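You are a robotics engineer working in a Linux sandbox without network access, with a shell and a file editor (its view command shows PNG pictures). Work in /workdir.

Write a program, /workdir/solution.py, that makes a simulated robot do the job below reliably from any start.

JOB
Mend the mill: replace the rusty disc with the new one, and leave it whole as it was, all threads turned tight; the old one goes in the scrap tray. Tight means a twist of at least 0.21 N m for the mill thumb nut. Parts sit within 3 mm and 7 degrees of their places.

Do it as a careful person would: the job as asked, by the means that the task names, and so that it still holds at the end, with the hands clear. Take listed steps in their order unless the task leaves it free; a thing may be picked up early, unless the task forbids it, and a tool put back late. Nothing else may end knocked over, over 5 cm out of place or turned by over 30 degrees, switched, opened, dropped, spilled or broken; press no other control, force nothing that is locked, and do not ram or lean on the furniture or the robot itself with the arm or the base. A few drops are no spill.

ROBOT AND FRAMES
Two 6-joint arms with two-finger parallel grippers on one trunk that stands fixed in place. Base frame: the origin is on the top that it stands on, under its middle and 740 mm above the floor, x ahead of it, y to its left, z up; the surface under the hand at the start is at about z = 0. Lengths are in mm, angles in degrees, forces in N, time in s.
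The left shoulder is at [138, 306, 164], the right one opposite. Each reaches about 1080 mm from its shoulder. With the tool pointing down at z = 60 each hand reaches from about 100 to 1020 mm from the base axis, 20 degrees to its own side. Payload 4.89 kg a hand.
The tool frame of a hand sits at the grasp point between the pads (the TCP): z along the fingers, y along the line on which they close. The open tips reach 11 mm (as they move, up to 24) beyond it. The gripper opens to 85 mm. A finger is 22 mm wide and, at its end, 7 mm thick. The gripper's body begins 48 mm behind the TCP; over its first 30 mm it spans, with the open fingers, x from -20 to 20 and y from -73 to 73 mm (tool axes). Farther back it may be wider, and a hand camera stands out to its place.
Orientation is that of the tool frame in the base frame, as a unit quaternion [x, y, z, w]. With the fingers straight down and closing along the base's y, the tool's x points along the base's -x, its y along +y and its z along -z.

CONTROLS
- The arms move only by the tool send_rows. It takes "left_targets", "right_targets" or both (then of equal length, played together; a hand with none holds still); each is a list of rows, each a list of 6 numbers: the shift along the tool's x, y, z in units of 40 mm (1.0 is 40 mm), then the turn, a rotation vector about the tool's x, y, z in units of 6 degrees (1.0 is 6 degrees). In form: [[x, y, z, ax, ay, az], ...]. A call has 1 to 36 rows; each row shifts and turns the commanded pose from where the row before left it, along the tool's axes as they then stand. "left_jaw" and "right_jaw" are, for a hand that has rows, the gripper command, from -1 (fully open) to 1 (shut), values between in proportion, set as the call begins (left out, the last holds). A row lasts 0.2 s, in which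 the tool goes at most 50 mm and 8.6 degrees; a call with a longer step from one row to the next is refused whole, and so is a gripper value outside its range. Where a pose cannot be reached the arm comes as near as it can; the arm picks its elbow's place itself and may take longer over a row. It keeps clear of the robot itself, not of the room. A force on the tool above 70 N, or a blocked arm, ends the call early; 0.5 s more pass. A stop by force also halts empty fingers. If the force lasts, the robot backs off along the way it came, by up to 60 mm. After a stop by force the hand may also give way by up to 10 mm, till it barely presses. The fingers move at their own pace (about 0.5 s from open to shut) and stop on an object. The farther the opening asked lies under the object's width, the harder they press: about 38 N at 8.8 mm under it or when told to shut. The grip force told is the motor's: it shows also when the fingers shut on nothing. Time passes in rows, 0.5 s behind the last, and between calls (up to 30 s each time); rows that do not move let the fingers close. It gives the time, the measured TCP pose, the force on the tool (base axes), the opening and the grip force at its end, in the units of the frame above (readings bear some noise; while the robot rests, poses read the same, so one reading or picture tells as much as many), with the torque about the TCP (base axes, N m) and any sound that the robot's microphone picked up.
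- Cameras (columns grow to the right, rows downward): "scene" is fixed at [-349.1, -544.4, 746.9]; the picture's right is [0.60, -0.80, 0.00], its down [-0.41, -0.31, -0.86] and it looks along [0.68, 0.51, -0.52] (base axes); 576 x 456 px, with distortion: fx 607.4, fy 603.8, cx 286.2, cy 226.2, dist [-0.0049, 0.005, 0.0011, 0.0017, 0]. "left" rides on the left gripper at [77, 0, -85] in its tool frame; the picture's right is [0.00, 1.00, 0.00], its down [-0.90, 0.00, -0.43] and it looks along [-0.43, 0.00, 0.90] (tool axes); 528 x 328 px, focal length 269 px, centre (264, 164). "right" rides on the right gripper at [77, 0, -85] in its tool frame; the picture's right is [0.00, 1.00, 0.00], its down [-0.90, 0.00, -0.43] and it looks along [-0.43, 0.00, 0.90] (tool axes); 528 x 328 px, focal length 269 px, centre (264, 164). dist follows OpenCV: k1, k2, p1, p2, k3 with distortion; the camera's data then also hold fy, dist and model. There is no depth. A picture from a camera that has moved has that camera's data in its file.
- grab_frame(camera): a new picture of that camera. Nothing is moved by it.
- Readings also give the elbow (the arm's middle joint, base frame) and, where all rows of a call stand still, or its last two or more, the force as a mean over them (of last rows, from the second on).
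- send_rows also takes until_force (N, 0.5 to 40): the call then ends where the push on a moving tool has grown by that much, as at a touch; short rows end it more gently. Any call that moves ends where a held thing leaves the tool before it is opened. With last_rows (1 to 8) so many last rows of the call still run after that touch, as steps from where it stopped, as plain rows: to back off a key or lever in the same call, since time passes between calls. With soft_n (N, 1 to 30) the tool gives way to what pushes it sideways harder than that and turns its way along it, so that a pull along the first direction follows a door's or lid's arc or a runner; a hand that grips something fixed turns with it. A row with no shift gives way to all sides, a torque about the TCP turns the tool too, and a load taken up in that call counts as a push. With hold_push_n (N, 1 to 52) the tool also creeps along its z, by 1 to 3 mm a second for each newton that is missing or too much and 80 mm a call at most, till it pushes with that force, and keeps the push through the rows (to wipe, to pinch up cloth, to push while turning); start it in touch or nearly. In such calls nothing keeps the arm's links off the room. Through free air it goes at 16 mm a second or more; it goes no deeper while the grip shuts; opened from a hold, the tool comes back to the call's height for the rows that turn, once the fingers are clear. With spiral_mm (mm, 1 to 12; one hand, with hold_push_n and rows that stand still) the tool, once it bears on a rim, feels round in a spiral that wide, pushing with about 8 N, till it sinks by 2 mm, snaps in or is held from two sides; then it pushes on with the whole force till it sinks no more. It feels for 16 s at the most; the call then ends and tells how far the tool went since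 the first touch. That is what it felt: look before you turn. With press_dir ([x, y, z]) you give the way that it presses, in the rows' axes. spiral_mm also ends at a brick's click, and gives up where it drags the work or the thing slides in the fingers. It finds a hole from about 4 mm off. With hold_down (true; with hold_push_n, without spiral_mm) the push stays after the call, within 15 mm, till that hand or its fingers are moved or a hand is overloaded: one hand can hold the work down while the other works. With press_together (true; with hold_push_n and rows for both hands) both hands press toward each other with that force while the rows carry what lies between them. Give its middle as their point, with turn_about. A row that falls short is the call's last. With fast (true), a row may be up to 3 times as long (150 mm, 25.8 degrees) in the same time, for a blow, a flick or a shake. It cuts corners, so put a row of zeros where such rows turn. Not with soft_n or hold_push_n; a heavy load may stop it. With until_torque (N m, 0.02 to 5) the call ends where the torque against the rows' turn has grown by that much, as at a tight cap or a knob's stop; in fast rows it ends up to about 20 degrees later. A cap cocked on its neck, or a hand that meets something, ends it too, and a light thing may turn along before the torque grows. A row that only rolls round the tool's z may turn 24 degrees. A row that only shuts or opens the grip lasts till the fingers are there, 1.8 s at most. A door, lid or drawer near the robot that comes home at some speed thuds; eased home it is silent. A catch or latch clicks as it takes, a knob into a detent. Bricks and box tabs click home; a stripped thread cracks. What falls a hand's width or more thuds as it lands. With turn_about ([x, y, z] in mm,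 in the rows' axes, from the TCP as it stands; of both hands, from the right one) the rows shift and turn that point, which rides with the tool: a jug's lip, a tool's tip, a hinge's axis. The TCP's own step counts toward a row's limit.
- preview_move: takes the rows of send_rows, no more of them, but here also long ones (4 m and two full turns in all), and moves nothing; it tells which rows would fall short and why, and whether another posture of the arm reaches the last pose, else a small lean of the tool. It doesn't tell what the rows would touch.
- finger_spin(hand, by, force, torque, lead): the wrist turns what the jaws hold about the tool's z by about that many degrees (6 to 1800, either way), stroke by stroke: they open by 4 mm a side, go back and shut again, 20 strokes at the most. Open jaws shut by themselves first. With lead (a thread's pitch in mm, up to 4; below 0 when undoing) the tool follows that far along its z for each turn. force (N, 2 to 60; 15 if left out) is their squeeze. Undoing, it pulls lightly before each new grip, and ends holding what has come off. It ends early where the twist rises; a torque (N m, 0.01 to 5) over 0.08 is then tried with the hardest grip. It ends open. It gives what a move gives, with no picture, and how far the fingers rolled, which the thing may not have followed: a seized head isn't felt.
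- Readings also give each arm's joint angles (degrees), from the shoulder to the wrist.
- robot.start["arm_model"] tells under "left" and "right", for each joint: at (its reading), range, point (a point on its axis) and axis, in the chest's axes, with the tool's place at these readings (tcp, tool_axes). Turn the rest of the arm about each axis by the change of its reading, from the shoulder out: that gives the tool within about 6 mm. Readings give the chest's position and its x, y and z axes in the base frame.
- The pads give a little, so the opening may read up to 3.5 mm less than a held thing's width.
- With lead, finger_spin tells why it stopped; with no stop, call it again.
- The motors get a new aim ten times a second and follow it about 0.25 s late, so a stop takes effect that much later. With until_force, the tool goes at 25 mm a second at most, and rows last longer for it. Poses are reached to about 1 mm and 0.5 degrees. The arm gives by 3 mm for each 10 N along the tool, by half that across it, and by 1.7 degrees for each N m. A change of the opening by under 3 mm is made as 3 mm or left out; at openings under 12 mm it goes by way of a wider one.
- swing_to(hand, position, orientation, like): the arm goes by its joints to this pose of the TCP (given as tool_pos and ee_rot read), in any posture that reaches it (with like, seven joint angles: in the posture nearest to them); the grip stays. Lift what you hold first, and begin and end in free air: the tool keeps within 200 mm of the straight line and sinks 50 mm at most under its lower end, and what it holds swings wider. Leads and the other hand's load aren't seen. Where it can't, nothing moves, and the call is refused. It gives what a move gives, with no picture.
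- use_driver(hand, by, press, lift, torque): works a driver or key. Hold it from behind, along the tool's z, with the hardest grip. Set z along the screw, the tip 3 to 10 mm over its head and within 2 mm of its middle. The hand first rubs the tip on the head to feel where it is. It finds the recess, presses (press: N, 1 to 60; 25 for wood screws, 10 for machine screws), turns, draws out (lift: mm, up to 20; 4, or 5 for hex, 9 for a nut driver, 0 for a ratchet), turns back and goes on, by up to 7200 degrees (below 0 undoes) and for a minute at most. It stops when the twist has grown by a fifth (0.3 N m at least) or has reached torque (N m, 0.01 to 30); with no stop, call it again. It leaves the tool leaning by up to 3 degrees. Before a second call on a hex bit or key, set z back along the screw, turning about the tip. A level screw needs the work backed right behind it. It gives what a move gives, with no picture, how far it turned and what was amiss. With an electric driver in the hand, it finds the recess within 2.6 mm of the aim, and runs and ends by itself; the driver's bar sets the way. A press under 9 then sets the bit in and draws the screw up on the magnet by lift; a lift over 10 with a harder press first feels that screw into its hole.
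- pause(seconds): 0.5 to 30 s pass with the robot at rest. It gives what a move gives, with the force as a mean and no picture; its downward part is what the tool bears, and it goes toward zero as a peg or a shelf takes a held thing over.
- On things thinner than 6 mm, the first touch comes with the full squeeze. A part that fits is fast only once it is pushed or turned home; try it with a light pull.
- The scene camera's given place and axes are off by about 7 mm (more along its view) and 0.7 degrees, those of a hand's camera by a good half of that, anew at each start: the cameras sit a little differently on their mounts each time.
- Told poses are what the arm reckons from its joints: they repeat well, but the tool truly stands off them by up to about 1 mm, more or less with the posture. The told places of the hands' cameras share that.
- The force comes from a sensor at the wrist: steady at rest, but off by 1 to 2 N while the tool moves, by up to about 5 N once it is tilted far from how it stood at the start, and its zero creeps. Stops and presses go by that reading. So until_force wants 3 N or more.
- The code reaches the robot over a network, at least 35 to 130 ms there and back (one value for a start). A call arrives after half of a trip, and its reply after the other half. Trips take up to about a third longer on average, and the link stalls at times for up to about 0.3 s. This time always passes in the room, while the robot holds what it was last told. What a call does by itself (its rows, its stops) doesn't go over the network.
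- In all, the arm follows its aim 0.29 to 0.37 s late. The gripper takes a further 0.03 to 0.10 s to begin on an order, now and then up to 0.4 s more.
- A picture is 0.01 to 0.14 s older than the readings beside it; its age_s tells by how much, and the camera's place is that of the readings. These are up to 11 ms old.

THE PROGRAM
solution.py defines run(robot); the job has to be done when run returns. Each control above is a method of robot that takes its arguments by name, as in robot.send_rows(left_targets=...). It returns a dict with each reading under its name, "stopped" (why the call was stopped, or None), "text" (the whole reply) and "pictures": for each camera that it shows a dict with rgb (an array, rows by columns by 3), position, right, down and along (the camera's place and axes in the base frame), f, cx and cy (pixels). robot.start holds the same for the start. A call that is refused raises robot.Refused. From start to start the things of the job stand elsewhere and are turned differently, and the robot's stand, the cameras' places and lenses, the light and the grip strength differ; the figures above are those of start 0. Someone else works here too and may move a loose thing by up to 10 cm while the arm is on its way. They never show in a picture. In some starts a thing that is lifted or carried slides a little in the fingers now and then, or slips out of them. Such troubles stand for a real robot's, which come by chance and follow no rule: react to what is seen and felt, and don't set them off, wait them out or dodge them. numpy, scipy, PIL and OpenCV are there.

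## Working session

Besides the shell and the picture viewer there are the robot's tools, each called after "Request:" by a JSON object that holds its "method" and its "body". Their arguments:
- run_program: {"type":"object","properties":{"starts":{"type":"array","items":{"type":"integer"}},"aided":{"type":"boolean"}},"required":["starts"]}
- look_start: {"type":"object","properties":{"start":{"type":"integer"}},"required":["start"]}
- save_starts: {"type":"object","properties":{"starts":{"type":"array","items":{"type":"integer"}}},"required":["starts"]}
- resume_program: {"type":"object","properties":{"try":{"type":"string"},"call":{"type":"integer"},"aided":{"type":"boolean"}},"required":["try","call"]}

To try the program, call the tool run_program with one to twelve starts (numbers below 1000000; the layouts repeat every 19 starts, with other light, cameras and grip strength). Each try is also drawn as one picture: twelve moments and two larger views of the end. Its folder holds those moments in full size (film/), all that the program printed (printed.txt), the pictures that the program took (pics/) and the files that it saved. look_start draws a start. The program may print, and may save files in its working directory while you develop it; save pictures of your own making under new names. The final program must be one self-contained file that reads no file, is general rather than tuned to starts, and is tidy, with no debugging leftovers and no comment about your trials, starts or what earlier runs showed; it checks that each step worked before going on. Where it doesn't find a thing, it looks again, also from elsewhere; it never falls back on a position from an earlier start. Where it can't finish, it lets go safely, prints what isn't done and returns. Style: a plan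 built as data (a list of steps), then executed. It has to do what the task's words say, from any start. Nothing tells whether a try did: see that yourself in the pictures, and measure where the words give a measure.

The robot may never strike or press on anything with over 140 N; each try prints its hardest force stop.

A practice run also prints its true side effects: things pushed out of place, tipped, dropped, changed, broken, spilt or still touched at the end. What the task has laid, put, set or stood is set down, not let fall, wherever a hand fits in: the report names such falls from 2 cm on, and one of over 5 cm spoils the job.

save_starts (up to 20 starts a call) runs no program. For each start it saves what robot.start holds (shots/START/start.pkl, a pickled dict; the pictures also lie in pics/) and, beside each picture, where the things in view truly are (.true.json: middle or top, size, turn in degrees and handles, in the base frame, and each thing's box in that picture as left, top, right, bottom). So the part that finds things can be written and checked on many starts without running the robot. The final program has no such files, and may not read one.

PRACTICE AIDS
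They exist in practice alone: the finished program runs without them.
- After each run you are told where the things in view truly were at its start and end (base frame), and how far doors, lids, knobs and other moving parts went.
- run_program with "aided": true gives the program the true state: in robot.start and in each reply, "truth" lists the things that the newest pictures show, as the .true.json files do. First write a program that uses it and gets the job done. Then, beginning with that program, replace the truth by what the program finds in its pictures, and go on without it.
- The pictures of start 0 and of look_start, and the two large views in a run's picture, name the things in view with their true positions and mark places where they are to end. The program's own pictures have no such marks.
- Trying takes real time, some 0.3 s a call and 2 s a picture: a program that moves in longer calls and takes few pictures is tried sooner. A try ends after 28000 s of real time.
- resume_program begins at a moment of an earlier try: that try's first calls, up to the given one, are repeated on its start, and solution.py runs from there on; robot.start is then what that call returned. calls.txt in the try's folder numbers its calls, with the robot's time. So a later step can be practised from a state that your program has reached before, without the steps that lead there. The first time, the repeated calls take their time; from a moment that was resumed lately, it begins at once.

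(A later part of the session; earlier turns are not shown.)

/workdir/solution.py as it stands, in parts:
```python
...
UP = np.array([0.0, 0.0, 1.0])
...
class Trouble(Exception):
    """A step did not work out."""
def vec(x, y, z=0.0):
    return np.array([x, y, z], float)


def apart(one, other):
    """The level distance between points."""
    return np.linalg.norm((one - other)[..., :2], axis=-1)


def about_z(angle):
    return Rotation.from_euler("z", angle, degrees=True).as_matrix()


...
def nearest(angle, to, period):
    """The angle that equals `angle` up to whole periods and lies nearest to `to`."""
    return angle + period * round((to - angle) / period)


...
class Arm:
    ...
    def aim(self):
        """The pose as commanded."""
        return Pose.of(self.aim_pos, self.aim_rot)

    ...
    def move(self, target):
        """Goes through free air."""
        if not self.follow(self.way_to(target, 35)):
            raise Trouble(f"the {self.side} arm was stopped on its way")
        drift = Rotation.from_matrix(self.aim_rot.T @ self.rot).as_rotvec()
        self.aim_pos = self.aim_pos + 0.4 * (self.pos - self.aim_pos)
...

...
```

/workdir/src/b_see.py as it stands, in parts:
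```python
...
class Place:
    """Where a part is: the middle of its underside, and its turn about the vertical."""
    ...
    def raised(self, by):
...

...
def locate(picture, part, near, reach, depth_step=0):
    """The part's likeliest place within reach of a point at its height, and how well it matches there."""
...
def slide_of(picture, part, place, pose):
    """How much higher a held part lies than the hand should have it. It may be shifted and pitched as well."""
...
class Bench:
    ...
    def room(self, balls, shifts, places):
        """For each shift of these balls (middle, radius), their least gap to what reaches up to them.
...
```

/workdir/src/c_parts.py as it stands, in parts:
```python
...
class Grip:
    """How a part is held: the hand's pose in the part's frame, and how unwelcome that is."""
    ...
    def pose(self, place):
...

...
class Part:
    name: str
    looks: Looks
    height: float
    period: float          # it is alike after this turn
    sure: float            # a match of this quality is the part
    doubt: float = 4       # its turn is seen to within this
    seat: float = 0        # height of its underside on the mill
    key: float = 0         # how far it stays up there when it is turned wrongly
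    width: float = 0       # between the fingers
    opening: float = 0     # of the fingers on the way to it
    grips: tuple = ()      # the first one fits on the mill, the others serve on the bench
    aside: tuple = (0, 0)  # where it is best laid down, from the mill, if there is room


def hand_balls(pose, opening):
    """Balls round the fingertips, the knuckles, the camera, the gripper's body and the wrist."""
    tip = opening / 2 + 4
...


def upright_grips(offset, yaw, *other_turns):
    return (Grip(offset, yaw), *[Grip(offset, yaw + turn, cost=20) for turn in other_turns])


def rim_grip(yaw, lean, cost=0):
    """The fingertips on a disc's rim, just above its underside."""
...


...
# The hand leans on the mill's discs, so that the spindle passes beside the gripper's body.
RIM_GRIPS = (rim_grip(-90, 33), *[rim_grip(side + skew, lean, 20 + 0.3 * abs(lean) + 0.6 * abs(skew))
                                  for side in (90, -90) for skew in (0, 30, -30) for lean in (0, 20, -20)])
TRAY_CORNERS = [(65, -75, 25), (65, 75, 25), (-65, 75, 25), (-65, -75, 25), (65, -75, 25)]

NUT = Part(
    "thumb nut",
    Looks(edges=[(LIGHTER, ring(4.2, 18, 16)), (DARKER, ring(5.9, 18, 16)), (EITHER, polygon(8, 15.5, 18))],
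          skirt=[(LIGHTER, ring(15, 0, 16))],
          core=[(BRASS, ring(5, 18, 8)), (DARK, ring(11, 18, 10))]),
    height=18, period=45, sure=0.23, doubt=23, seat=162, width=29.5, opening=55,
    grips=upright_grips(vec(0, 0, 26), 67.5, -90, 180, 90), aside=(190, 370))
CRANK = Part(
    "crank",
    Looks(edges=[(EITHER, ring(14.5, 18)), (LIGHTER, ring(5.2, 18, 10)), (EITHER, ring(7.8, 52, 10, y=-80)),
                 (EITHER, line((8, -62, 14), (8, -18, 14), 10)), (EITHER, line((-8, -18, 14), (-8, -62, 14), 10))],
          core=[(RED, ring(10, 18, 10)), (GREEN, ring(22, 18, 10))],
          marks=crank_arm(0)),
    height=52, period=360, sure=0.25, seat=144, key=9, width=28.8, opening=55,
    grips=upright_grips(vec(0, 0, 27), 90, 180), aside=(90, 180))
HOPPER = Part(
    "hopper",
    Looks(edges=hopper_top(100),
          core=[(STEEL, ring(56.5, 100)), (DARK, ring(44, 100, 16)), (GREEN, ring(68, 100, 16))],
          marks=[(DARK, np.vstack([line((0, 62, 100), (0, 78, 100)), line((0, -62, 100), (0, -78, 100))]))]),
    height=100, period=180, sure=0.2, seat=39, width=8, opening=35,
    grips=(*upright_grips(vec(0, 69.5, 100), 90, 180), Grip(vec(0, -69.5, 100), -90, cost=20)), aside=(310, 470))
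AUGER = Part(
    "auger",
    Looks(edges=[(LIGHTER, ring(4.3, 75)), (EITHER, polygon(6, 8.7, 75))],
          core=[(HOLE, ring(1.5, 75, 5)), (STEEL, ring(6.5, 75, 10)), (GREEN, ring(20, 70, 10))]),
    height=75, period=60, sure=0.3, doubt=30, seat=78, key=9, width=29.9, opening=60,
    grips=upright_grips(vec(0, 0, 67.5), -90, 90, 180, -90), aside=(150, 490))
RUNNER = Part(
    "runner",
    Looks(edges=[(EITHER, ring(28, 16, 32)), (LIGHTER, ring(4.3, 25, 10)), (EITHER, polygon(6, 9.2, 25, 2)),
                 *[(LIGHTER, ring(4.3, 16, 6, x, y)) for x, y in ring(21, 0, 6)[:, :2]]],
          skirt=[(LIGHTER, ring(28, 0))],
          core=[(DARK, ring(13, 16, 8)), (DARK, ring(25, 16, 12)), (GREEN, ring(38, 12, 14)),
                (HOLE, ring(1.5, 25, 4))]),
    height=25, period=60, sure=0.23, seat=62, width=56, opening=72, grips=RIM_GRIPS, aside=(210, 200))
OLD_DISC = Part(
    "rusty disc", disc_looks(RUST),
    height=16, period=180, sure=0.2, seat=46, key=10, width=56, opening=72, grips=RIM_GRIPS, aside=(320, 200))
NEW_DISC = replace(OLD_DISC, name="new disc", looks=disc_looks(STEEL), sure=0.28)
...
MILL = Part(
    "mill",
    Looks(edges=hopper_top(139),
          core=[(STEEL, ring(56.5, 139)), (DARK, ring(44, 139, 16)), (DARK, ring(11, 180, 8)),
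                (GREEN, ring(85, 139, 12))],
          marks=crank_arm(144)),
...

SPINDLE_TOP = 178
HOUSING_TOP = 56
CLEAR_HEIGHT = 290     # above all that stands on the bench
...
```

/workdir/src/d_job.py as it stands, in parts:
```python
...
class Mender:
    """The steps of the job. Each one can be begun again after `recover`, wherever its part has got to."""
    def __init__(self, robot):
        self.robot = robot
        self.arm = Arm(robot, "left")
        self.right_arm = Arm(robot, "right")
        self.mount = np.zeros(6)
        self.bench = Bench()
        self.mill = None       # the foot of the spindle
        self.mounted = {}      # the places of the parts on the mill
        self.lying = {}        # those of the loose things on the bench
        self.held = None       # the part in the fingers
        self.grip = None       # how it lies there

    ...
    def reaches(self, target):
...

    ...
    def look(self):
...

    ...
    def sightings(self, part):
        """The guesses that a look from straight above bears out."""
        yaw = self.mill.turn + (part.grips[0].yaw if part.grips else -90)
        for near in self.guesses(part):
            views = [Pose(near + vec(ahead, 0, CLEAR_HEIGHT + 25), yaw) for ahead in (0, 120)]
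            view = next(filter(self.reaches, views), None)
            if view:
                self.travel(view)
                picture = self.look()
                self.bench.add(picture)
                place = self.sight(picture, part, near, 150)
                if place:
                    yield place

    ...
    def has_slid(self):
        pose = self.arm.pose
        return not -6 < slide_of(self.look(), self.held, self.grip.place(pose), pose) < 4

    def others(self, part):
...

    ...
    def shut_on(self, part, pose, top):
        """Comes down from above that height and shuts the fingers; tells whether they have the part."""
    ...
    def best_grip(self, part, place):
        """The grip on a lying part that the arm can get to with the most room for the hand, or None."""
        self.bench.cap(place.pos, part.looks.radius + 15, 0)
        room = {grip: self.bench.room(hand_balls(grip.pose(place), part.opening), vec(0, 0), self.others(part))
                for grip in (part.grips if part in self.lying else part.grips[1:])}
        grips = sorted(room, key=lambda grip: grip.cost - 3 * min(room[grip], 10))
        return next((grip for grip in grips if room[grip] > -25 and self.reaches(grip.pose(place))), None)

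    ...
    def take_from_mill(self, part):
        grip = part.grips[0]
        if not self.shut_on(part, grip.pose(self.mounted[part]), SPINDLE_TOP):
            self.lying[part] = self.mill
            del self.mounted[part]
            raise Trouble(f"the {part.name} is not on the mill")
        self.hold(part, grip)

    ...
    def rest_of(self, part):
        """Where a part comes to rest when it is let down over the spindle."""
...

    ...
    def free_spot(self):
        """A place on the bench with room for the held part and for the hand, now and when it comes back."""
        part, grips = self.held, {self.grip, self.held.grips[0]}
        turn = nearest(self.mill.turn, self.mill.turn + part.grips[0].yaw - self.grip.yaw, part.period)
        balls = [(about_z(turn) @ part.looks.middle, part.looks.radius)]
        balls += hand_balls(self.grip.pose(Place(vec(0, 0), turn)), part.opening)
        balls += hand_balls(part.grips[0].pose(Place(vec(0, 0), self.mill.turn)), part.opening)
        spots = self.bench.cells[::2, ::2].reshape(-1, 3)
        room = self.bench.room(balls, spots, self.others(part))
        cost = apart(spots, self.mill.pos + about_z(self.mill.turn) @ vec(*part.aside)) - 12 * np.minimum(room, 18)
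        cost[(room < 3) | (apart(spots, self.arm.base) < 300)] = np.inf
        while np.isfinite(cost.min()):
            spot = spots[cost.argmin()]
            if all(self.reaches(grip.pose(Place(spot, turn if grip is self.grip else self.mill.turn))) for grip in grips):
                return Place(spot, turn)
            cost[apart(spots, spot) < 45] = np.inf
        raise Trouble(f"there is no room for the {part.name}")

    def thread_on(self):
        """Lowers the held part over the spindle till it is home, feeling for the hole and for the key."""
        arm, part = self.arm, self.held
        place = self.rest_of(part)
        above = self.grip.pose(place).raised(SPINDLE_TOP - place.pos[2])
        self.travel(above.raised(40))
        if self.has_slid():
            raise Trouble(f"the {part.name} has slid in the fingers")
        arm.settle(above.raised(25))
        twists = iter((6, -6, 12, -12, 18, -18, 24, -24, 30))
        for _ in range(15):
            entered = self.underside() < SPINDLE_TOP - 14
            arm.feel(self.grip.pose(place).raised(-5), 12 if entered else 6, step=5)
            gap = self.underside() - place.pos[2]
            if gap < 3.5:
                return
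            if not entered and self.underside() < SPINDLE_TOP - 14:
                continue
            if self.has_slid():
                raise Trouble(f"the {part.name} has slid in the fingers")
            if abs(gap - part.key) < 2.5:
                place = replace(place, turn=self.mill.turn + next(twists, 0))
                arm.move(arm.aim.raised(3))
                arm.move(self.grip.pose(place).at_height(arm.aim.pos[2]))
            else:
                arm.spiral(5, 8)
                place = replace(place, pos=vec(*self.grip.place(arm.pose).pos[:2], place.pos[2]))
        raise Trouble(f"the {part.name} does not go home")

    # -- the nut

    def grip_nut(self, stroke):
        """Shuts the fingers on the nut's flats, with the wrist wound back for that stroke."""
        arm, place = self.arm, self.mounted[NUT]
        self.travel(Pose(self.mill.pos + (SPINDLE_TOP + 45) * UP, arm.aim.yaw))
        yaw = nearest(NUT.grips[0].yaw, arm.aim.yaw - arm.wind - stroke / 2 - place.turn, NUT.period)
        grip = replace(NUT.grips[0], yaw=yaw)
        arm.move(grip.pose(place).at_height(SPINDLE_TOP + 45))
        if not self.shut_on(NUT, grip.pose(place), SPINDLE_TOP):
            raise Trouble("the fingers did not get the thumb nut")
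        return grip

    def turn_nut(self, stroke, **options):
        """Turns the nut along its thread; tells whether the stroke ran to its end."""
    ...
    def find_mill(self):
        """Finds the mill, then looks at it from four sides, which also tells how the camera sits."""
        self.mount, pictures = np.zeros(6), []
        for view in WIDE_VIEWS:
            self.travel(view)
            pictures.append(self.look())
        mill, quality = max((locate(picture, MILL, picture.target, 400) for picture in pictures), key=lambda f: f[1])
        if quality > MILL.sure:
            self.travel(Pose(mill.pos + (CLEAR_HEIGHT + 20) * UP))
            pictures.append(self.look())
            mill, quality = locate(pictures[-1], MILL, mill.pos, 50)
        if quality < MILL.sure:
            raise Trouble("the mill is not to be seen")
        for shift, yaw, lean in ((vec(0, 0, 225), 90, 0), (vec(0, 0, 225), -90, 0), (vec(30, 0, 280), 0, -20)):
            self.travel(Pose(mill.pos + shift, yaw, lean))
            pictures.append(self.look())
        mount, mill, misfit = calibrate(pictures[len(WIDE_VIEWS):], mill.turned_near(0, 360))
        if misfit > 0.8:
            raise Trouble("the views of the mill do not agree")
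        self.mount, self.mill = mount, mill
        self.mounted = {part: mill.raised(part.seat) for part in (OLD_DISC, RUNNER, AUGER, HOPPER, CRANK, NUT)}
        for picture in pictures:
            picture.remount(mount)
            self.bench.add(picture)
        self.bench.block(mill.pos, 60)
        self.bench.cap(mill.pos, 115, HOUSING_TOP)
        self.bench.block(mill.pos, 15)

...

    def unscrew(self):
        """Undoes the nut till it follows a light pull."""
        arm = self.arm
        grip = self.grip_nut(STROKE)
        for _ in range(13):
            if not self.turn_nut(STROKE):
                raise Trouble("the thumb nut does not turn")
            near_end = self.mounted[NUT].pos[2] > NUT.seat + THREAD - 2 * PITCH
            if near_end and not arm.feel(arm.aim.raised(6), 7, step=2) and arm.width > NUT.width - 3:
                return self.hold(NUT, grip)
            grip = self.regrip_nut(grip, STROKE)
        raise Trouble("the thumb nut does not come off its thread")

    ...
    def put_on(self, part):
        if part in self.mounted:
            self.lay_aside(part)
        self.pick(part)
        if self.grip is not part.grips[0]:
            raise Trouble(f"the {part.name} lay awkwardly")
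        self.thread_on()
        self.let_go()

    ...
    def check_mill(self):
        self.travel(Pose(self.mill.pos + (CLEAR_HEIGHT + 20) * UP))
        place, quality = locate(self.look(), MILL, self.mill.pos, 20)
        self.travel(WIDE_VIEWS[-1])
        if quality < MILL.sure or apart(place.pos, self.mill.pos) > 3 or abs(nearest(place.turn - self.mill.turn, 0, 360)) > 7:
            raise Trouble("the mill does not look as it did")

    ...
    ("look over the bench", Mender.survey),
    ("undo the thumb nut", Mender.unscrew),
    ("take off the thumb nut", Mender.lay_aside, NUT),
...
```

```bash
cd /workdir && python - <<'E'
import re
def sub(path, old, new, count=1):
    s=open(path).read(); assert s.count(old)>=1, (path, old); 
    if count==1: assert s.count(old)==1, (path, old, s.count(old))
    open(path,'w').write(s.replace(old,new))
P='src/c_parts.py'; J='src/d_job.py'
sub(P,'''    sure: float            # a match of this quality is the part
    doubt: float = 4       # its turn is seen to within this
    seat: float = 0        # height of its underside on the mill
    key: float = 0         # how far it stays up there when it is turned wrongly
    width: float = 0       # between the fingers
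    opening: float = 0     # of the fingers on the way to it
    grips: tuple = ()      # the first one fits on the mill, the others serve on the bench
    aside: tuple = (0, 0)  # where it is best laid down, from the mill, if there is room
''','''    sure: float            # a match of this quality is the part
    doubt: float = 1.5     # its turn is seen to within this
    seat: float = 0        # height of its underside on the mill
    key: float = 0         # how far it stays up there when it is turned wrongly
    spins: bool = False    # on the mill nothing holds it to its turn
    width: float = 0       # between the fingers
    opening: float = 0     # of the fingers on the way to it
    on_mill: tuple = ()    # the grips that fit on the mill, the better one first
    on_bench: tuple = ()   # further grips, for where it lies awkwardly
    aside: tuple = (0, 0)  # where it is best laid down, from the mill, if there is room
''')
sub(P,'''def upright_grips(offset, yaw, *other_turns):
    return (Grip(offset, yaw), *[Grip(offset, yaw + turn, cost=20) for turn in other_turns])
''','''def upright_grips(offset, *yaws, cost=0):
    return tuple(Grip(offset, yaw, cost=cost) for yaw in yaws)
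''')
sub(P,'''RIM_GRIPS = (rim_grip(-90, 33), *[rim_grip(side + skew, lean, 20 + 0.3 * abs(lean) + 0.6 * abs(skew))
                                  for side in (90, -90) for skew in (0, 30, -30) for lean in (0, 20, -20)])
''','''LEANING_GRIPS = (rim_grip(-90, 33), rim_grip(90, 33))
RIM_GRIPS = tuple(rim_grip(side + skew, lean, 20 + 0.3 * abs(lean) + 0.6 * abs(skew))
                  for side in (90, -90) for skew in (0, 30, -30) for lean in (0, 20, -20))
''')
sub(P,'''    height=18, period=45, sure=0.23, doubt=23, seat=162, width=29.5, opening=55,
    grips=upright_grips(vec(0, 0, 26), 67.5, -90, 180, 90), aside=(190, 370))''','''    height=18, period=45, sure=0.23, doubt=23, seat=162, width=29.5, opening=55, aside=(190, 370),
    on_mill=upright_grips(vec(0, 0, 26), 67.5), on_bench=upright_grips(vec(0, 0, 26), -22.5, -112.5, 157.5, cost=20))''')
sub(P,'''    height=52, period=360, sure=0.25, seat=144, key=9, width=28.8, opening=55,
    grips=upright_grips(vec(0, 0, 27), 90, 180), aside=(90, 180))''','''    height=52, period=360, sure=0.25, seat=144, key=9, spins=True, width=28.8, opening=55, aside=(90, 180),
    on_mill=upright_grips(vec(0, 0, 27), 90), on_bench=upright_grips(vec(0, 0, 27), -90, cost=20))''')
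sub(P,'''    height=100, period=180, sure=0.2, seat=39, width=8, opening=35,
    grips=(*upright_grips(vec(0, 69.5, 100), 90, 180), Grip(vec(0, -69.5, 100), -90, cost=20)), aside=(310, 470))''','''    height=100, period=180, sure=0.2, seat=39, width=8, opening=35, aside=(310, 470),
    on_mill=upright_grips(vec(0, 69.5, 100), 90),
    on_bench=upright_grips(vec(0, 69.5, 100), -90, cost=20) + upright_grips(vec(0, -69.5, 100), -90, cost=20))''')
sub(P,'''    height=75, period=60, sure=0.3, doubt=30, seat=78, key=9, width=29.9, opening=60,
    grips=upright_grips(vec(0, 0, 67.5), -90, 90, 180, -90), aside=(150, 490))''','''    height=75, period=60, sure=0.3, doubt=30, seat=78, key=9, width=29.9, opening=60, aside=(150, 490),
    on_mill=upright_grips(vec(0, 0, 67.5), -90), on_bench=upright_grips(vec(0, 0, 67.5), 0, 90, 180, cost=20))''')
sub(P,'''    height=25, period=60, sure=0.23, seat=62, width=56, opening=72, grips=RIM_GRIPS, aside=(210, 200))''','''    height=25, period=60, sure=0.23, seat=62, spins=True, width=56, opening=72, aside=(210, 200),
    on_mill=LEANING_GRIPS, on_bench=RIM_GRIPS)''')
sub(P,'''    height=16, period=180, sure=0.2, seat=46, key=10, width=56, opening=72, grips=RIM_GRIPS, aside=(320, 200))''','''    height=16, period=180, sure=0.2, seat=46, key=10, width=56, opening=72, aside=(320, 200),
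    on_mill=LEANING_GRIPS, on_bench=RIM_GRIPS)''')
sub(P,'''SPINDLE_TOP = 178
''','''STACK = (OLD_DISC, RUNNER, AUGER, HOPPER, CRANK, NUT)
SPINDLE_TOP = 178
''')

sub(J,'''        self.held = None       # the part in the fingers
''','''        self.mill_grips = {}   # how each part is held on the mill
        self.held = None       # the part in the fingers
''')
sub(J,'''        yaw = self.mill.turn + (part.grips[0].yaw if part.grips else -90)
''','''        yaw = self.mill.turn + self.mill_grips.get(part, LEANING_GRIPS[0]).yaw
''')
sub(J,'''self.grip.place(pose), pose) < 4''','''self.grip.place(pose), pose) < 6''')
sub(J,'''        return not -6 < slide_of(self.look(), self.held, self.grip.place(pose), pose) < 6''','''        return abs(slide_of(self.look(), self.held, self.grip.place(pose), pose)) > 5.5''')
sub(J,'''        room = {grip: self.bench.room(hand_balls(grip.pose(place), part.opening), vec(0, 0), self.others(part))
                for grip in (part.grips if part in self.lying else part.grips[1:])}
''','''        room = {grip: self.bench.room(hand_balls(grip.pose(place), part.opening), vec(0, 0), self.others(part))
                for grip in (self.mill_grips[part], *part.on_bench)}
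''')
sub(J,'''        grip = part.grips[0]
        if not self.shut_on(''','''        grip = self.mill_grips[part]
        if not self.shut_on(''')
sub(J,'''        part, grips = self.held, {self.grip, self.held.grips[0]}
        turn = nearest(self.mill.turn, self.mill.turn + part.grips[0].yaw - self.grip.yaw, part.period)
        balls = [(about_z(turn) @ part.looks.middle, part.looks.radius)]
        balls += hand_balls(self.grip.pose(Place(vec(0, 0), turn)), part.opening)
        balls += hand_balls(part.grips[0].pose(Place(vec(0, 0), self.mill.turn)), part.opening)
''','''        part, later = self.held, self.mill_grips[self.held]
        turn = nearest(self.mill.turn, self.mill.turn + later.yaw - self.grip.yaw, part.period)
        turns = {later: self.mill.turn, self.grip: turn}
        balls = [(about_z(turn) @ part.looks.middle, part.looks.radius)]
        for grip in turns:
            balls += hand_balls(grip.pose(Place(vec(0, 0), turns[grip])), part.opening)
''')
sub(J,'''            if all(self.reaches(grip.pose(Place(spot, turn if grip is self.grip else self.mill.turn))) for grip in grips):
''','''            if all(self.reaches(grip.pose(Place(spot, turns[grip]))) for grip in turns):
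''')
sub(J,'''        raise Trouble(f"the {part.name} does not go home")
''','''        raise Trouble(f"the {part.name} does not go home")

    def turn_true(self):
        """Turns the held part on its seat till it is seen to stand as it did at first."""
        arm, part = self.arm, self.held
        for _ in range(3):
            seen, _ = locate(self.look(), part, self.rest_of(part).pos, 1)
            error = nearest(seen.turn - self.mill.turn, 0, part.period)
            if abs(error) < 2.5:
                return
            if abs(error) > 20:
                break
            place = self.grip.place(arm.pose)
            arm.move(self.grip.pose(replace(place, turn=place.turn - error)).raised(0.5))
        raise Trouble(f"the {part.name} sits turned")
''')
sub(J,'''        yaw = nearest(NUT.grips[0].yaw, arm.aim.yaw - arm.wind - stroke / 2 - place.turn, NUT.period)
        grip = replace(NUT.grips[0], yaw=yaw)
''','''        grip = self.mill_grips[NUT]
        grip = replace(grip, yaw=nearest(grip.yaw, arm.aim.yaw - arm.wind - stroke / 2 - place.turn, NUT.period))
''')
sub(J,'''for part in (OLD_DISC, RUNNER, AUGER, HOPPER, CRANK, NUT)}''','''for part in STACK}''')
sub(J,'''    def unscrew(self):''','''    def choose_grips(self):
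        """Picks for each part a grip that the arm reaches on the mill, if possible with play to either side."""
        for part in (*STACK, NEW_DISC):
            def reach(grip):
                places = [Place(self.mill.pos + part.seat * UP, self.mill.turn + twist) for twist in (0, 7, -7)]
                return [self.reaches(grip.pose(place)) for place in places]

            self.mill_grips[part] = max(part.on_mill, key=reach) if len(part.on_mill) > 1 else part.on_mill[0]

    def unscrew(self):''')
sub(J,'''        if self.grip is not part.grips[0]:
            raise Trouble(f"the {part.name} lay awkwardly")
        self.thread_on()
''','''        if self.grip is not self.mill_grips[part]:
            raise Trouble(f"the {part.name} lay awkwardly")
        self.thread_on()
        if part.spins:
            self.turn_true()
''')
sub(J,'''    ("undo the thumb nut",''','''    ("choose how to hold the parts", Mender.choose_grips),
    ("undo the thumb nut",''')
sub(J,'''        if quality < MILL.sure or apart(place.pos, self.mill.pos) > 3 or abs(nearest(place.turn - self.mill.turn, 0, 360)) > 7:
''','''        turned = abs(nearest(place.turn - self.mill.turn, 0, 360))
        if quality < MILL.sure or apart(place.pos, self.mill.pos) > 3 or turned > 7:
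''')
E
grep -n "\.grips" src/*.py dev/log.py; sed -n '/^def slide_of/,/^class Bench/p' src/b_see.py | grep tries; cat src/*.py dev/log.py > solution.py; python -c "import solution"; awk 'length>120{print FILENAME": "FNR}' src/*.py
```

```text
    tries = lattice((-1, 0, 1), np.arange(-30, 6, 0.75), np.arange(-18, 19, 3))
    return climb(score, tries[score(tries).argmax()], (0.5, 0.5, 1.5), rounds=3)[1]
```

```bash
cd /workdir && sed -i 's/np.arange(-30, 6, 0.75)/np.arange(-30, 9, 0.75)/' src/b_see.py && python - <<'E'
s=open('src/d_job.py').read()
s=s.replace("max(part.on_mill, key=reach) if len(part.on_mill) > 1 else part.on_mill[0]","max(part.on_mill, key=reach)")
open('src/d_job.py','w').write(s)
E
cat src/*.py dev/log.py > solution.py; python -c "import solution"
```

```text
(no output)
```

Request:
{"method": "run_program", "body": {"starts": [19,20,21,22,23,24,25,26,31,32,33,34], "aided": true}}

```text
start 19: the program ran to its end; ended at 871 s after 538 calls; force stops 0; side effects: none; picture: runs/020_start19/film.png
truly, at the start (base frame, mm): new disc middle [207.0, -25.0, 8.0], turned -167.0 degrees; mill runner middle [320.0, 90.0, 74.0], turned -90.0 degrees; feed auger middle [320.0, 90.0, 115.0], turned -90.0 degrees; corn hopper middle [320.0, 90.0, 89.0], turned -90.0 degrees; mill crank middle [320.0, 50.0, 170.0], turned -90.0 degrees; mill thumb nut middle [320.0, 90.0, 171.0], turned -90.0 degrees; scrap top [380.0, 390.0, 4.0], turned -90.0 degrees; corn mill leaflet middle [507.0, -264.0, 133.0], turned -102.0 degrees; scrap tray middle [380.0, 390.0, 13.0], turned -90.0 degrees
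truly, at the end (base frame, mm): new disc middle [320.0, 90.0, 54.0], turned 91.0 degrees; mill runner middle [320.0, 90.0, 74.0], turned -90.0 degrees; feed auger middle [320.0, 90.0, 115.0], turned -90.0 degrees; corn hopper middle [320.0, 90.0, 89.0], turned -90.0 degrees; mill crank middle [320.0, 51.0, 170.0], turned -91.0 degrees; mill thumb nut middle [320.0, 90.0, 171.0], turned -105.0 degrees; rusty disc middle [380.0, 391.0, 12.0], turned -90.0 degrees; scrap top [380.0, 390.0, 4.0], turned -90.0 degrees; scrap tray middle [380.0, 390.0, 13.0], turned -90.0 degrees
Could not lay the new disc ready: the fingers met something on the way to the new disc.
Could not put on the new disc: the part slipped out of the fingers.
The mill is mended.

start 20: the program ran to its end; ended at 479 s after 324 calls; force stops 0; side effects: none; picture: runs/020_start20/film.png
truly, at the start (base frame, mm): new disc middle [244.0, -193.0, 8.0], turned -52.0 degrees; mill runner middle [270.0, 40.0, 74.0], turned -90.0 degrees; feed auger middle [270.0, 40.0, 115.0], turned -90.0 degrees; corn hopper middle [270.0, 40.0, 89.0], turned -90.0 degrees; mill crank middle [270.0, 0.0, 170.0], turned -90.0 degrees; mill thumb nut middle [270.0, 40.0, 171.0], turned -90.0 degrees; scrap top [330.0, 340.0, 4.0], turned -90.0 degrees; corn mill leaflet middle [551.0, -181.0, 133.0], turned -96.0 degrees; scrap tray middle [330.0, 340.0, 13.0], turned -90.0 degrees
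truly, at the end (base frame, mm): new disc middle [244.0, -193.0, 8.0], turned -52.0 degrees; mill runner middle [480.0, 239.0, 13.0], turned -90.0 degrees; feed auger middle [420.0, 530.0, 38.0], turned -91.0 degrees; corn hopper middle [580.0, 511.0, 50.0], turned -89.0 degrees; mill thumb nut middle [461.0, 410.0, 9.0], turned 135.0 degrees; corn mill leaflet middle [551.0, -181.0, 133.0], turned -96.0 degrees
Could not lay the new disc ready: the left arm was stopped on its way.
Could not lay the new disc ready: the left arm was stopped on its way.
Could not lay the new disc ready: the left arm was stopped on its way.
Could not lay the new disc ready: the left arm was stopped on its way.
Could not lay the new disc ready: the left arm was stopped on its way.
Could not lay the new disc ready: the left arm was stopped on its way.
Not done: lay the new disc ready; put on the new disc; put on the runner; put on the auger; put on the hopper; put on the crank; put on the thumb nut; screw the thumb nut tight; check the mill and draw the hand clear.

start 21: the program ran to its end; ended at 873 s after 544 calls; force stops 0; side effects: none; picture: runs/020_start21/film.png
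truly, at the start (base frame, mm): new disc middle [271.0, -240.0, 8.0], turned -38.0 degrees; mill runner middle [270.0, -110.0, 74.0], turned -90.0 degrees; feed auger middle [270.0, -110.0, 115.0], turned -90.0 degrees; corn hopper middle [270.0, -110.0, 89.0], turned -90.0 degrees; mill crank middle [270.0, -150.0, 170.0], turned -90.0 degrees; mill thumb nut middle [270.0, -110.0, 171.0], turned -90.0 degrees; corn mill leaflet middle [483.0, -380.0, 133.0], turned -91.0 degrees
truly, at the end (base frame, mm): new disc middle [270.0, -109.0, 54.0], turned -91.0 degrees; mill runner middle [270.0, -110.0, 74.0], turned -90.0 degrees; feed auger middle [270.0, -110.0, 115.0], turned -89.0 degrees; corn hopper middle [269.0, -109.0, 89.0], turned -90.0 degrees; mill crank middle [270.0, -149.0, 170.0], turned -90.0 degrees; mill thumb nut middle [270.0, -110.0, 171.0], turned -112.0 degrees; rusty disc middle [329.0, 189.0, 12.0], turned -90.0 degrees; scrap top [330.0, 190.0, 4.0], turned -90.0 degrees; scrap tray middle [330.0, 190.0, 13.0], turned -90.0 degrees
Could not put the rusty disc in the scrap tray: the part slipped out of the fingers.
Could not put on the hopper: the part slipped out of the fingers.
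The mill is mended.

start 22: the program ran to its end; ended at 348 s after 241 calls; force stops 0; side effects: none; picture: runs/020_start22/film.png
truly, at the start (base frame, mm): new disc middle [323.0, -214.0, 8.0], turned -131.0 degrees; mill runner middle [220.0, -60.0, 74.0], turned -90.0 degrees; feed auger middle [220.0, -60.0, 115.0], turned -90.0 degrees; corn hopper middle [220.0, -60.0, 89.0], turned -90.0 degrees; mill crank middle [220.0, -100.0, 170.0], turned -90.0 degrees; mill thumb nut middle [220.0, -60.0, 171.0], turned -90.0 degrees; scrap top [280.0, 240.0, 4.0], turned -90.0 degrees; corn mill leaflet middle [506.0, -370.0, 133.0], turned -85.0 degrees; scrap tray middle [280.0, 240.0, 13.0], turned -90.0 degrees
truly, at the end (base frame, mm): new disc middle [323.0, -214.0, 8.0], turned -131.0 degrees; mill runner middle [220.0, -60.0, 74.0], turned -90.0 degrees; feed auger middle [220.0, -60.0, 115.0], turned -90.0 degrees; corn hopper middle [220.0, -61.0, 89.0], turned -90.0 degrees; mill crank middle [360.0, -250.0, 37.0], turned 140.0 degrees; scrap top [280.0, 240.0, 4.0], turned -90.0 degrees; scrap tray middle [280.0, 240.0, 13.0], turned -90.0 degrees
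Could not take off the crank: the part slipped out of the fingers.
Could not take off the crank: the crank is not on the mill.
Could not take off the crank: the crank is not to be found within reach.
Could not take off the crank: the crank is not on the mill.
Could not take off the crank: the crank is not to be found within reach.
Could not take off the crank: the crank is not on the mill.
Not done: take off the crank; take off the hopper; take off the auger; take off the runner; put the rusty disc in the scrap tray; lay the new disc ready; put on the new disc; put on the runner; put on the auger; put on the hopper; put on the crank; put on the thumb nut; screw the thumb nut tight; check the mill and draw the hand clear.

start 23: the program ran to its end; ended at 729 s after 495 calls; force stops 0; side effects: none; picture: runs/020_start23/film.png
truly, at the start (base frame, mm): new disc middle [182.0, -216.0, 8.0], turned 33.0 degrees; feed auger middle [220.0, -60.0, 115.0], turned -90.0 degrees; corn hopper middle [220.0, -60.0, 89.0], turned -90.0 degrees; mill crank middle [220.0, -100.0, 170.0], turned -90.0 degrees; mill thumb nut middle [220.0, -60.0, 171.0], turned -90.0 degrees; scrap top [280.0, 240.0, 4.0], turned -90.0 degrees; corn mill leaflet middle [453.0, -319.0, 133.0], turned -109.0 degrees; scrap tray middle [280.0, 240.0, 13.0], turned -90.0 degrees
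truly, at the end (base frame, mm): new disc middle [220.0, -59.0, 54.0], turned 90.0 degrees; mill runner middle [220.0, -60.0, 74.0], turned -91.0 degrees; feed auger middle [454.0, 429.0, 14.0], turned 42.0 degrees; corn hopper middle [531.0, 409.0, 50.0], turned -90.0 degrees; mill crank middle [331.0, 70.0, 26.0], turned -90.0 degrees; mill thumb nut middle [410.0, 310.0, 9.0], turned -179.0 degrees; rusty disc middle [281.0, 237.0, 12.0], turned -135.0 degrees; scrap top [280.0, 240.0, 4.0], turned -90.0 degrees; corn mill leaflet middle [453.0, -319.0, 133.0], turned -109.0 degrees
Could not take off the runner: the part slipped out of the fingers.
Could not put on the auger: the part slipped out of the fingers.
Could not put on the auger: the auger is not to be found within reach.
Could not put on the auger: the auger is not to be found within reach.
Could not put on the auger: the auger is not to be found within reach.
Could not put on the auger: the auger is not to be found within reach.
Could not put on the auger: the auger is not to be found within reach.
Not done: put on the auger; put on the hopper; put on the crank; put on the thumb nut; screw the thumb nut tight; check the mill and draw the hand clear.

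start 24: the program ran to its end; ended at 772 s after 501 calls; force stops 0; side effects: none; picture: runs/020_start24/film.png
truly, at the start (base frame, mm): new disc middle [365.0, -89.0, 8.0], turned -68.0 degrees; mill runner middle [370.0, 140.0, 74.0], turned -90.0 degrees; feed auger middle [370.0, 140.0, 115.0], turned -90.0 degrees; corn hopper middle [370.0, 140.0, 89.0], turned -90.0 degrees; mill crank middle [370.0, 100.0, 170.0], turned -90.0 degrees; mill thumb nut middle [370.0, 140.0, 171.0], turned -90.0 degrees; scrap top [430.0, 440.0, 4.0], turned -90.0 degrees; scrap tray middle [430.0, 440.0, 13.0], turned -90.0 degrees; corn mill leaflet middle [630.0, -87.0, 133.0], turned -77.0 degrees
truly, at the end (base frame, mm): new disc middle [370.0, 139.0, 54.0], turned -90.0 degrees; mill runner middle [370.0, 140.0, 74.0], turned -89.0 degrees; feed auger middle [370.0, 140.0, 115.0], turned -90.0 degrees; corn hopper middle [370.0, 141.0, 89.0], turned -90.0 degrees; mill crank middle [369.0, 101.0, 170.0], turned -91.0 degrees; mill thumb nut middle [370.0, 140.0, 171.0], turned -112.0 degrees; rusty disc middle [429.0, 441.0, 12.0], turned -90.0 degrees; scrap top [430.0, 440.0, 4.0], turned -90.0 degrees
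The mill is mended.

start 25: the program ran to its end; ended at 812 s after 495 calls; force stops 0; side effects: none; picture: runs/020_start25/film.png
truly, at the start (base frame, mm): new disc middle [243.0, -197.0, 8.0], turned 133.0 degrees; mill runner middle [370.0, -110.0, 74.0], turned -90.0 degrees; feed auger middle [370.0, -110.0, 115.0], turned -90.0 degrees; corn hopper middle [370.0, -110.0, 89.0], turned -90.0 degrees; mill crank middle [370.0, -150.0, 170.0], turned -90.0 degrees; mill thumb nut middle [370.0, -110.0, 171.0], turned -90.0 degrees; scrap top [430.0, 190.0, 4.0], turned -90.0 degrees; corn mill leaflet middle [656.0, -369.0, 133.0], turned -83.0 degrees; scrap tray middle [430.0, 190.0, 13.0], turned -90.0 degrees
truly, at the end (base frame, mm): new disc middle [370.0, -110.0, 54.0], turned 91.0 degrees; mill runner middle [370.0, -110.0, 74.0], turned -90.0 degrees; feed auger middle [370.0, -109.0, 115.0], turned -90.0 degrees; corn hopper middle [370.0, -109.0, 89.0], turned -90.0 degrees; mill crank middle [370.0, -149.0, 170.0], turned -90.0 degrees; mill thumb nut middle [370.0, -110.0, 171.0], turned -109.0 degrees; rusty disc middle [432.0, 190.0, 12.0], turned -90.0 degrees; scrap top [430.0, 190.0, 4.0], turned -90.0 degrees; scrap tray middle [430.0, 190.0, 13.0], turned -90.0 degrees
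The mill is mended.

start 26: the program ran to its end; ended at 829 s after 521 calls; force stops 0; side effects: none; picture: runs/020_start26/film.png
truly, at the start (base frame, mm): new disc middle [261.0, -34.0, 8.0], turned -80.0 degrees; mill runner middle [420.0, 40.0, 74.0], turned -90.0 degrees; feed auger middle [420.0, 40.0, 115.0], turned -90.0 degrees; corn hopper middle [420.0, 40.0, 89.0], turned -90.0 degrees; mill crank middle [420.0, 0.0, 170.0], turned -90.0 degrees; mill thumb nut middle [420.0, 40.0, 171.0], turned -90.0 degrees; scrap top [480.0, 340.0, 4.0], turned -90.0 degrees; corn mill leaflet middle [680.0, -231.0, 133.0], turned -105.0 degrees; scrap tray middle [480.0, 340.0, 13.0], turned -90.0 degrees
truly, at the end (base frame, mm): new disc middle [420.0, 40.0, 54.0], turned -90.0 degrees; mill runner middle [420.0, 40.0, 74.0], turned -91.0 degrees; feed auger middle [420.0, 40.0, 115.0], turned -90.0 degrees; corn hopper middle [420.0, 40.0, 89.0], turned -90.0 degrees; mill crank middle [420.0, 1.0, 170.0], turned -91.0 degrees; mill thumb nut middle [420.0, 40.0, 171.0], turned -115.0 degrees; rusty disc middle [481.0, 341.0, 12.0], turned -90.0 degrees; scrap top [480.0, 340.0, 4.0], turned -90.0 degrees
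Could not put on the thumb nut: the fingers did not get the thumb nut.
The mill is mended.

start 31: the program ran to its end; ended at 681 s after 450 calls; force stops 5, the hardest at 123 N; side effects: none; picture: runs/020_start31/film.png
truly, at the start (base frame, mm): new disc middle [196.0, -306.0, 8.0], turned -128.0 degrees; mill runner middle [420.0, -60.0, 74.0], turned -90.0 degrees; feed auger middle [420.0, -60.0, 115.0], turned -90.0 degrees; corn hopper middle [420.0, -60.0, 89.0], turned -90.0 degrees; mill crank middle [420.0, -100.0, 170.0], turned -90.0 degrees; mill thumb nut middle [420.0, -60.0, 171.0], turned -90.0 degrees; scrap top [480.0, 240.0, 4.0], turned -90.0 degrees; corn mill leaflet middle [596.0, -394.0, 133.0], turned -104.0 degrees; scrap tray middle [480.0, 240.0, 13.0], turned -90.0 degrees
truly, at the end (base frame, mm): new disc middle [196.0, -306.0, 8.0], turned -128.0 degrees; mill runner middle [640.0, 138.0, 13.0], turned -90.0 degrees; feed auger middle [571.0, 430.0, 38.0], turned -86.0 degrees; corn hopper middle [732.0, 410.0, 50.0], turned -90.0 degrees; mill crank middle [529.0, 60.0, 26.0], turned -90.0 degrees; mill thumb nut middle [611.0, 311.0, 9.0], turned 135.0 degrees; rusty disc middle [480.0, 240.0, 12.0], turned -90.0 degrees; scrap top [480.0, 240.0, 4.0], turned -90.0 degrees
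Could not lay the new disc ready: the new disc is not to be found within reach.
Could not lay the new disc ready: the left arm was stopped on its way.
Could not lay the new disc ready: the left arm was stopped on its way.
Could not lay the new disc ready: the left arm was stopped on its way.
Could not lay the new disc ready: the left arm was stopped on its way.
Could not lay the new disc ready: the left arm was stopped on its way.
Not done: lay the new disc ready; put on the new disc; put on the runner; put on the auger; put on the hopper; put on the crank; put on the thumb nut; screw the thumb nut tight; check the mill and draw the hand clear.

start 32: the program ran to its end; ended at 819 s after 504 calls; force stops 0; side effects: none; picture: runs/020_start32/film.png
truly, at the start (base frame, mm): new disc middle [143.0, 217.0, 8.0], turned -33.0 degrees; mill runner middle [270.0, 140.0, 74.0], turned -90.0 degrees; feed auger middle [270.0, 140.0, 115.0], turned -90.0 degrees; corn hopper middle [270.0, 140.0, 89.0], turned -90.0 degrees; mill crank middle [270.0, 100.0, 170.0], turned -90.0 degrees; mill thumb nut middle [270.0, 140.0, 171.0], turned -90.0 degrees; scrap top [330.0, 440.0, 4.0], turned -90.0 degrees; corn mill leaflet middle [510.0, -121.0, 133.0], turned -84.0 degrees; scrap tray middle [330.0, 440.0, 13.0], turned -90.0 degrees
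truly, at the end (base frame, mm): new disc middle [270.0, 139.0, 54.0], turned -90.0 degrees; mill runner middle [270.0, 141.0, 74.0], turned -90.0 degrees; feed auger middle [270.0, 140.0, 115.0], turned -90.0 degrees; corn hopper middle [270.0, 139.0, 89.0], turned -91.0 degrees; mill crank middle [270.0, 101.0, 170.0], turned -91.0 degrees; mill thumb nut middle [270.0, 140.0, 171.0], turned -116.0 degrees; rusty disc middle [329.0, 442.0, 12.0], turned -45.0 degrees; scrap top [330.0, 440.0, 4.0], turned -90.0 degrees
The mill is mended.

start 33: the program ran to its end; ended at 924 s after 580 calls; force stops 0; side effects: none; picture: runs/020_start33/film.png
truly, at the start (base frame, mm): new disc middle [139.0, -78.0, 8.0], turned -32.0 degrees; mill runner middle [320.0, 140.0, 74.0], turned -90.0 degrees; feed auger middle [320.0, 140.0, 115.0], turned -90.0 degrees; corn hopper middle [320.0, 140.0, 89.0], turned -90.0 degrees; mill crank middle [320.0, 100.0, 170.0], turned -90.0 degrees; mill thumb nut middle [320.0, 140.0, 171.0], turned -90.0 degrees; scrap top [380.0, 440.0, 4.0], turned -90.0 degrees; corn mill leaflet middle [468.0, -224.0, 133.0], turned -103.0 degrees; scrap tray middle [380.0, 440.0, 13.0], turned -90.0 degrees
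truly, at the end (base frame, mm): new disc middle [320.0, 139.0, 54.0], turned -90.0 degrees; mill runner middle [320.0, 140.0, 74.0], turned -90.0 degrees; feed auger middle [320.0, 140.0, 115.0], turned -92.0 degrees; corn hopper middle [320.0, 140.0, 89.0], turned -91.0 degrees; mill crank middle [319.0, 101.0, 170.0], turned -91.0 degrees; mill thumb nut middle [320.0, 140.0, 171.0], turned -112.0 degrees; rusty disc middle [380.0, 441.0, 12.0], turned -90.0 degrees; scrap top [380.0, 440.0, 4.0], turned -90.0 degrees
Could not put on the runner: the fingers did not get the runner.
Could not put on the crank: the crank has slid in the fingers.
The mill is mended.

start 34: the program ran to its end; ended at 994 s after 658 calls; force stops 0; side effects: none; picture: runs/020_start34/film.png
truly, at the start (base frame, mm): new disc middle [230.0, -221.0, 8.0], turned -101.0 degrees; mill runner middle [220.0, -60.0, 74.0], turned -90.0 degrees; feed auger middle [220.0, -60.0, 115.0], turned -90.0 degrees; corn hopper middle [220.0, -60.0, 89.0], turned -90.0 degrees; mill crank middle [220.0, -100.0, 170.0], turned -90.0 degrees; mill thumb nut middle [220.0, -60.0, 171.0], turned -90.0 degrees; corn mill leaflet middle [406.0, -337.0, 133.0], turned -88.0 degrees
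truly, at the end (base frame, mm): new disc middle [220.0, -61.0, 54.0], turned -90.0 degrees; mill runner middle [220.0, -61.0, 74.0], turned -90.0 degrees; feed auger middle [220.0, -60.0, 115.0], turned -90.0 degrees; corn hopper middle [221.0, -59.0, 89.0], turned -90.0 degrees; mill crank middle [220.0, -99.0, 170.0], turned -91.0 degrees; mill thumb nut middle [220.0, -60.0, 171.0], turned -115.0 degrees; rusty disc middle [280.0, 241.0, 12.0], turned -139.0 degrees; scrap top [280.0, 240.0, 4.0], turned -90.0 degrees; scrap tray middle [280.0, 240.0, 13.0], turned -90.0 degrees
Could not lay the new disc ready: the part slipped out of the fingers.
Could not lay the new disc ready: the left arm was stopped on its way.
Could not lay the new disc ready: the left arm was stopped on its way.
Could not lay the new disc ready: the part slipped out of the fingers.
Could not put on the new disc: the part slipped out of the fingers.
Could not put on the new disc: the part slipped out of the fingers.
The mill is mended.
```

```bash
cd /workdir; awk '/STEP lay the new disc/,0' runs/020_start20/log.txt | cut -c1-260 | head -60
```

```text
   # STEP lay the new disc ready
244 t390 move<travel<guesses [329.2, -149.7, 431.1] yaw -0.2 tilt 14.9 F [-0.5, -0.1, 0.1] T -0.01 w 72.4  
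246 PIC p017 ['guesses', 'sightings'] 
   # LOCATE new disc q 0.48 at [ 242.7 -192. ] 38 reach 450  err [-1.3  1.   0. ] 0.5 tilt 0
248 t395 move<travel<sightings [242.5, -192.0, 315.5] yaw -89.7 tilt 0.4 F [0.3, 0.5, 0.3] T 0.0 w 72.4  
250 PIC p018 ['sightings', 'take_from_bench'] 
   # LOCATE new disc q 0.58 at [ 243.3 -192.3] 38 reach 150  err [-0.7  0.7  0. ] -0.1 tilt 0
   # BEST_GRIP (-90, 33)
253 t399 move<travel<inspect [243.5, -192.2, 310.9] yaw -52.0 tilt 0.1 F [-0.6, 0.0, 0.0] T 0.01 w 72.4  
254 t401 move<travel<inspect [243.4, -191.9, 80.9] yaw -52.2 tilt 0.1 F [0.2, 0.0, 0.4] T 0.02 w 72.4  
256 PIC p019 ['inspect', 'take_from_bench'] 
   # LOCATE new disc q 0.53 at [ 243.2 -192.5] 38 reach 30  err [-0.8  0.5  0. ] 0.1 tilt 0
257 t404 move<travel<shut_on [241.5, -191.1, 62.3] yaw -52.2 tilt 24.6 F [0.9, 0.8, 0.8] T -0.03 w 72.4 stopped in row 5 : the arm was blocked (forearm on something outside) {'stops so far': 1}
   # TROUBLE the left arm was stopped on its way
258 t405 jaws<withdraw<recover [242.5, -191.9, 63.1] yaw -52.1 tilt 24.9 F [1.3, 1.1, 0.6] T -0.07 w 85.2  {'stops so far': 1}
259 t407 move<withdraw<recover [241.8, -191.0, 309.4] yaw -52.2 tilt 24.6 F [1.1, 0.8, 0.8] T -0.05 w 85.2  {'stops so far': 1}
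261 t409 move<travel<sightings [243.6, -192.6, 314.3] yaw -89.7 tilt 0.3 F [-0.4, 0.0, -0.1] T 0.01 w 85.2  {'stops so far': 1}
262 t410 look<sightings<take_from_bench [243.5, -192.6, 314.2] yaw -89.5 tilt 0.3 F [0.2, 0.2, -0.2] T 0.0 w 85.2  {'stops so far': 1}
263 PIC p020 ['sightings', 'take_from_bench'] 
   # LOCATE new disc q 0.58 at [ 243.4 -192.7] 38 reach 150 known 0.3 0.4 err [-0.6  0.3  0. ] 0.5 tilt 0
   # BEST_GRIP (-90, 33)
266 t413 move<travel<inspect [243.3, -192.6, 308.9] yaw -51.6 tilt 0.3 F [0.4, -0.1, 0.0] T 0.02 w 85.2  {'stops so far': 1}
267 t415 move<travel<inspect [243.7, -192.7, 80.2] yaw -51.7 tilt 0.3 F [0.6, 0.2, -0.2] T 0.01 w 85.2  {'stops so far': 1}
268 t416 look<inspect<take_from_bench [243.6, -192.6, 80.4] yaw -51.7 tilt 0.3 F [0.8, 0.5, 0.0] T 0.02 w 85.2  {'stops so far': 1}
269 PIC p021 ['inspect', 'take_from_bench'] 
   # LOCATE new disc q 0.53 at [ 242.9 -192.3] 38 reach 30 known 0.4 0.1 err [-1.1  0.7  0. ] 0.2 tilt 0
270 t418 move<travel<shut_on [242.4, -191.9, 62.8] yaw -52.1 tilt 24.9 F [1.8, 0.3, 0.5] T -0.05 w 85.2 stopped in row 5 : the arm was blocked (forearm on something outside) {'stops so far': 2}
   # TROUBLE the left arm was stopped on its way
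271 t419 jaws<withdraw<recover [242.5, -191.9, 62.8] yaw -52.1 tilt 24.9 F [1.3, 0.9, 0.5] T -0.06 w 85.2  {'stops so far': 2}
272 t422 move<withdraw<recover [242.6, -191.6, 309.0] yaw -52.1 tilt 24.8 F [1.6, 0.2, 0.7] T -0.04 w 85.2  {'stops so far': 2}
274 t424 move<travel<sightings [243.8, -192.8, 314.4] yaw -89.7 tilt 0.2 F [0.2, -0.3, 0.0] T 0.0 w 85.2  {'stops so far': 2}
275 t425 look<sightings<take_from_bench [244.0, -192.9, 314.5] yaw -89.6 tilt 0.1 F [-0.1, -0.2, 0.0] T 0.0 w 85.2  {'stops so far': 2}
276 PIC p022 ['sightings', 'take_from_bench'] 
   # LOCATE new disc q 0.58 at [ 243.4 -191.9] 38 reach 150 known 0.6 -0.1 err [-0.6  1.1  0. ] 0.0 tilt 0
   # BEST_GRIP (-90, 33)
279 t428 move<travel<inspect [244.1, -193.0, 310.0] yaw -51.6 tilt 0.1 F [0.4, -0.1, 0.4] T 0.01 w 85.2  {'stops so far': 2}
280 t430 move<travel<inspect [242.8, -192.8, 81.5] yaw -52.2 tilt 0.1 F [0.0, -0.4, 0.3] T 0.01 w 85.2  {'stops so far': 2}
281 t430 look<inspect<take_from_bench [242.8, -192.7, 81.0] yaw -52.2 tilt 0.1 F [0.5, -0.3, -0.1] T 0.0 w 85.2  {'stops so far': 2}
282 PIC p023 ['inspect', 'take_from_bench'] 
   # LOCATE new disc q 0.53 at [ 242.8 -192.3] 38 reach 30 known 0.5 0.1 err [-1.2  0.7  0. ] 0.2 tilt 0
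283 t433 move<travel<shut_on [241.1, -190.1, 62.7] yaw -51.9 tilt 24.7 F [1.8, 0.8, 1.4] T -0.07 w 85.2 stopped in row 5 : the arm was blocked (forearm on something outside) {'stops so far': 3}
   # TROUBLE the left arm was stopped on its way
284 t434 jaws<withdraw<recover [241.0, -190.5, 62.0] yaw -51.8 tilt 24.6 F [1.5, 0.9, 1.1] T -0.06 w 85.2  {'stops so far': 3}
285 t436 move<withdraw<recover [241.4, -190.0, 308.9] yaw -51.9 tilt 24.5 F [1.9, 1.0, 0.7] T -0.09 w 85.2  {'stops so far': 3}
287 t438 move<travel<sightings [243.9, -192.7, 314.1] yaw -89.8 tilt 0.3 F [-0.1, 0.2, 0.2] T 0.01 w 85.2  {'stops so far': 3}
288 t439 look<sightings<take_from_bench [244.0, -192.8, 314.6] yaw -89.7 tilt 0.3 F [0.1, 0.2, -0.1] T 0.01 w 85.2  {'stops so far': 3}
289 PIC p024 ['sightings', 'take_from_bench'] 
   # LOCATE new disc q 0.58 at [ 243.7 -192.6] 38 reach 150 known 0.4 -0.2 err [-0.3  0.4  0. ] -0.1 tilt 0
   # BEST_GRIP (-90, 33)
292 t442 move<travel<inspect [243.9, -192.8, 309.3] yaw -51.4 tilt 0.1 F [0.4, -0.2, 0.3] T 0.03 w 85.2  {'stops so far': 3}
293 t444 move<travel<inspect [243.3, -192.9, 80.7] yaw -51.7 tilt 0.1 F [0.5, -0.4, 0.5] T 0.01 w 85.2  {'stops so far': 3}
294 t445 look<inspect<take_from_bench [243.3, -192.8, 80.9] yaw -51.7 tilt 0.1 F [0.5, -0.3, 0.5] T 0.01 w 85.2  {'stops so far': 3}
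295 PIC p025 ['inspect', 'take_from_bench'] 
   # LOCATE new disc q 0.53 at [ 243.  -192.5] 38 reach 30 known 0.2 -0.1 err [-1.   0.5  0. ] 0.0 tilt 0
296 t447 move<travel<shut_on [242.9, -191.6, 63.1] yaw -52.3 tilt 24.6 F [1.7, 0.8, 0.8] T -0.07 w 85.2 stopped in row 5 : the arm was blocked (forearm on something outside) {'stops so far': 4}
   # TROUBLE the left arm was stopped on its way
297 t448 jaws<withdraw<recover [243.0, -191.9, 63.2] yaw -52.1 tilt 24.7 F [1.4, 0.5, 1.2] T -0.04 w 85.2  {'stops so far': 4}
298 t450 move<withdraw<recover [242.1, -190.8, 309.4] yaw -52.2 tilt 24.4 F [1.6, 0.7, 0.9] T -0.06 w 85.2  {'stops so far': 4}
300 t453 move<travel<sightings [242.7, -192.7, 314.4] yaw -89.5 tilt 0.2 F [0.4, 0.0, 0.5] T 0.02 w 85.2  {'stops so far': 4}
301 t454 look<sightings<take_from_bench [243.5, -192.9, 314.1] yaw -89.4 tilt 0.2 F [0.3, 0.4, 0.5] T 0.02 w 85.2  {'stops so far': 4}
```

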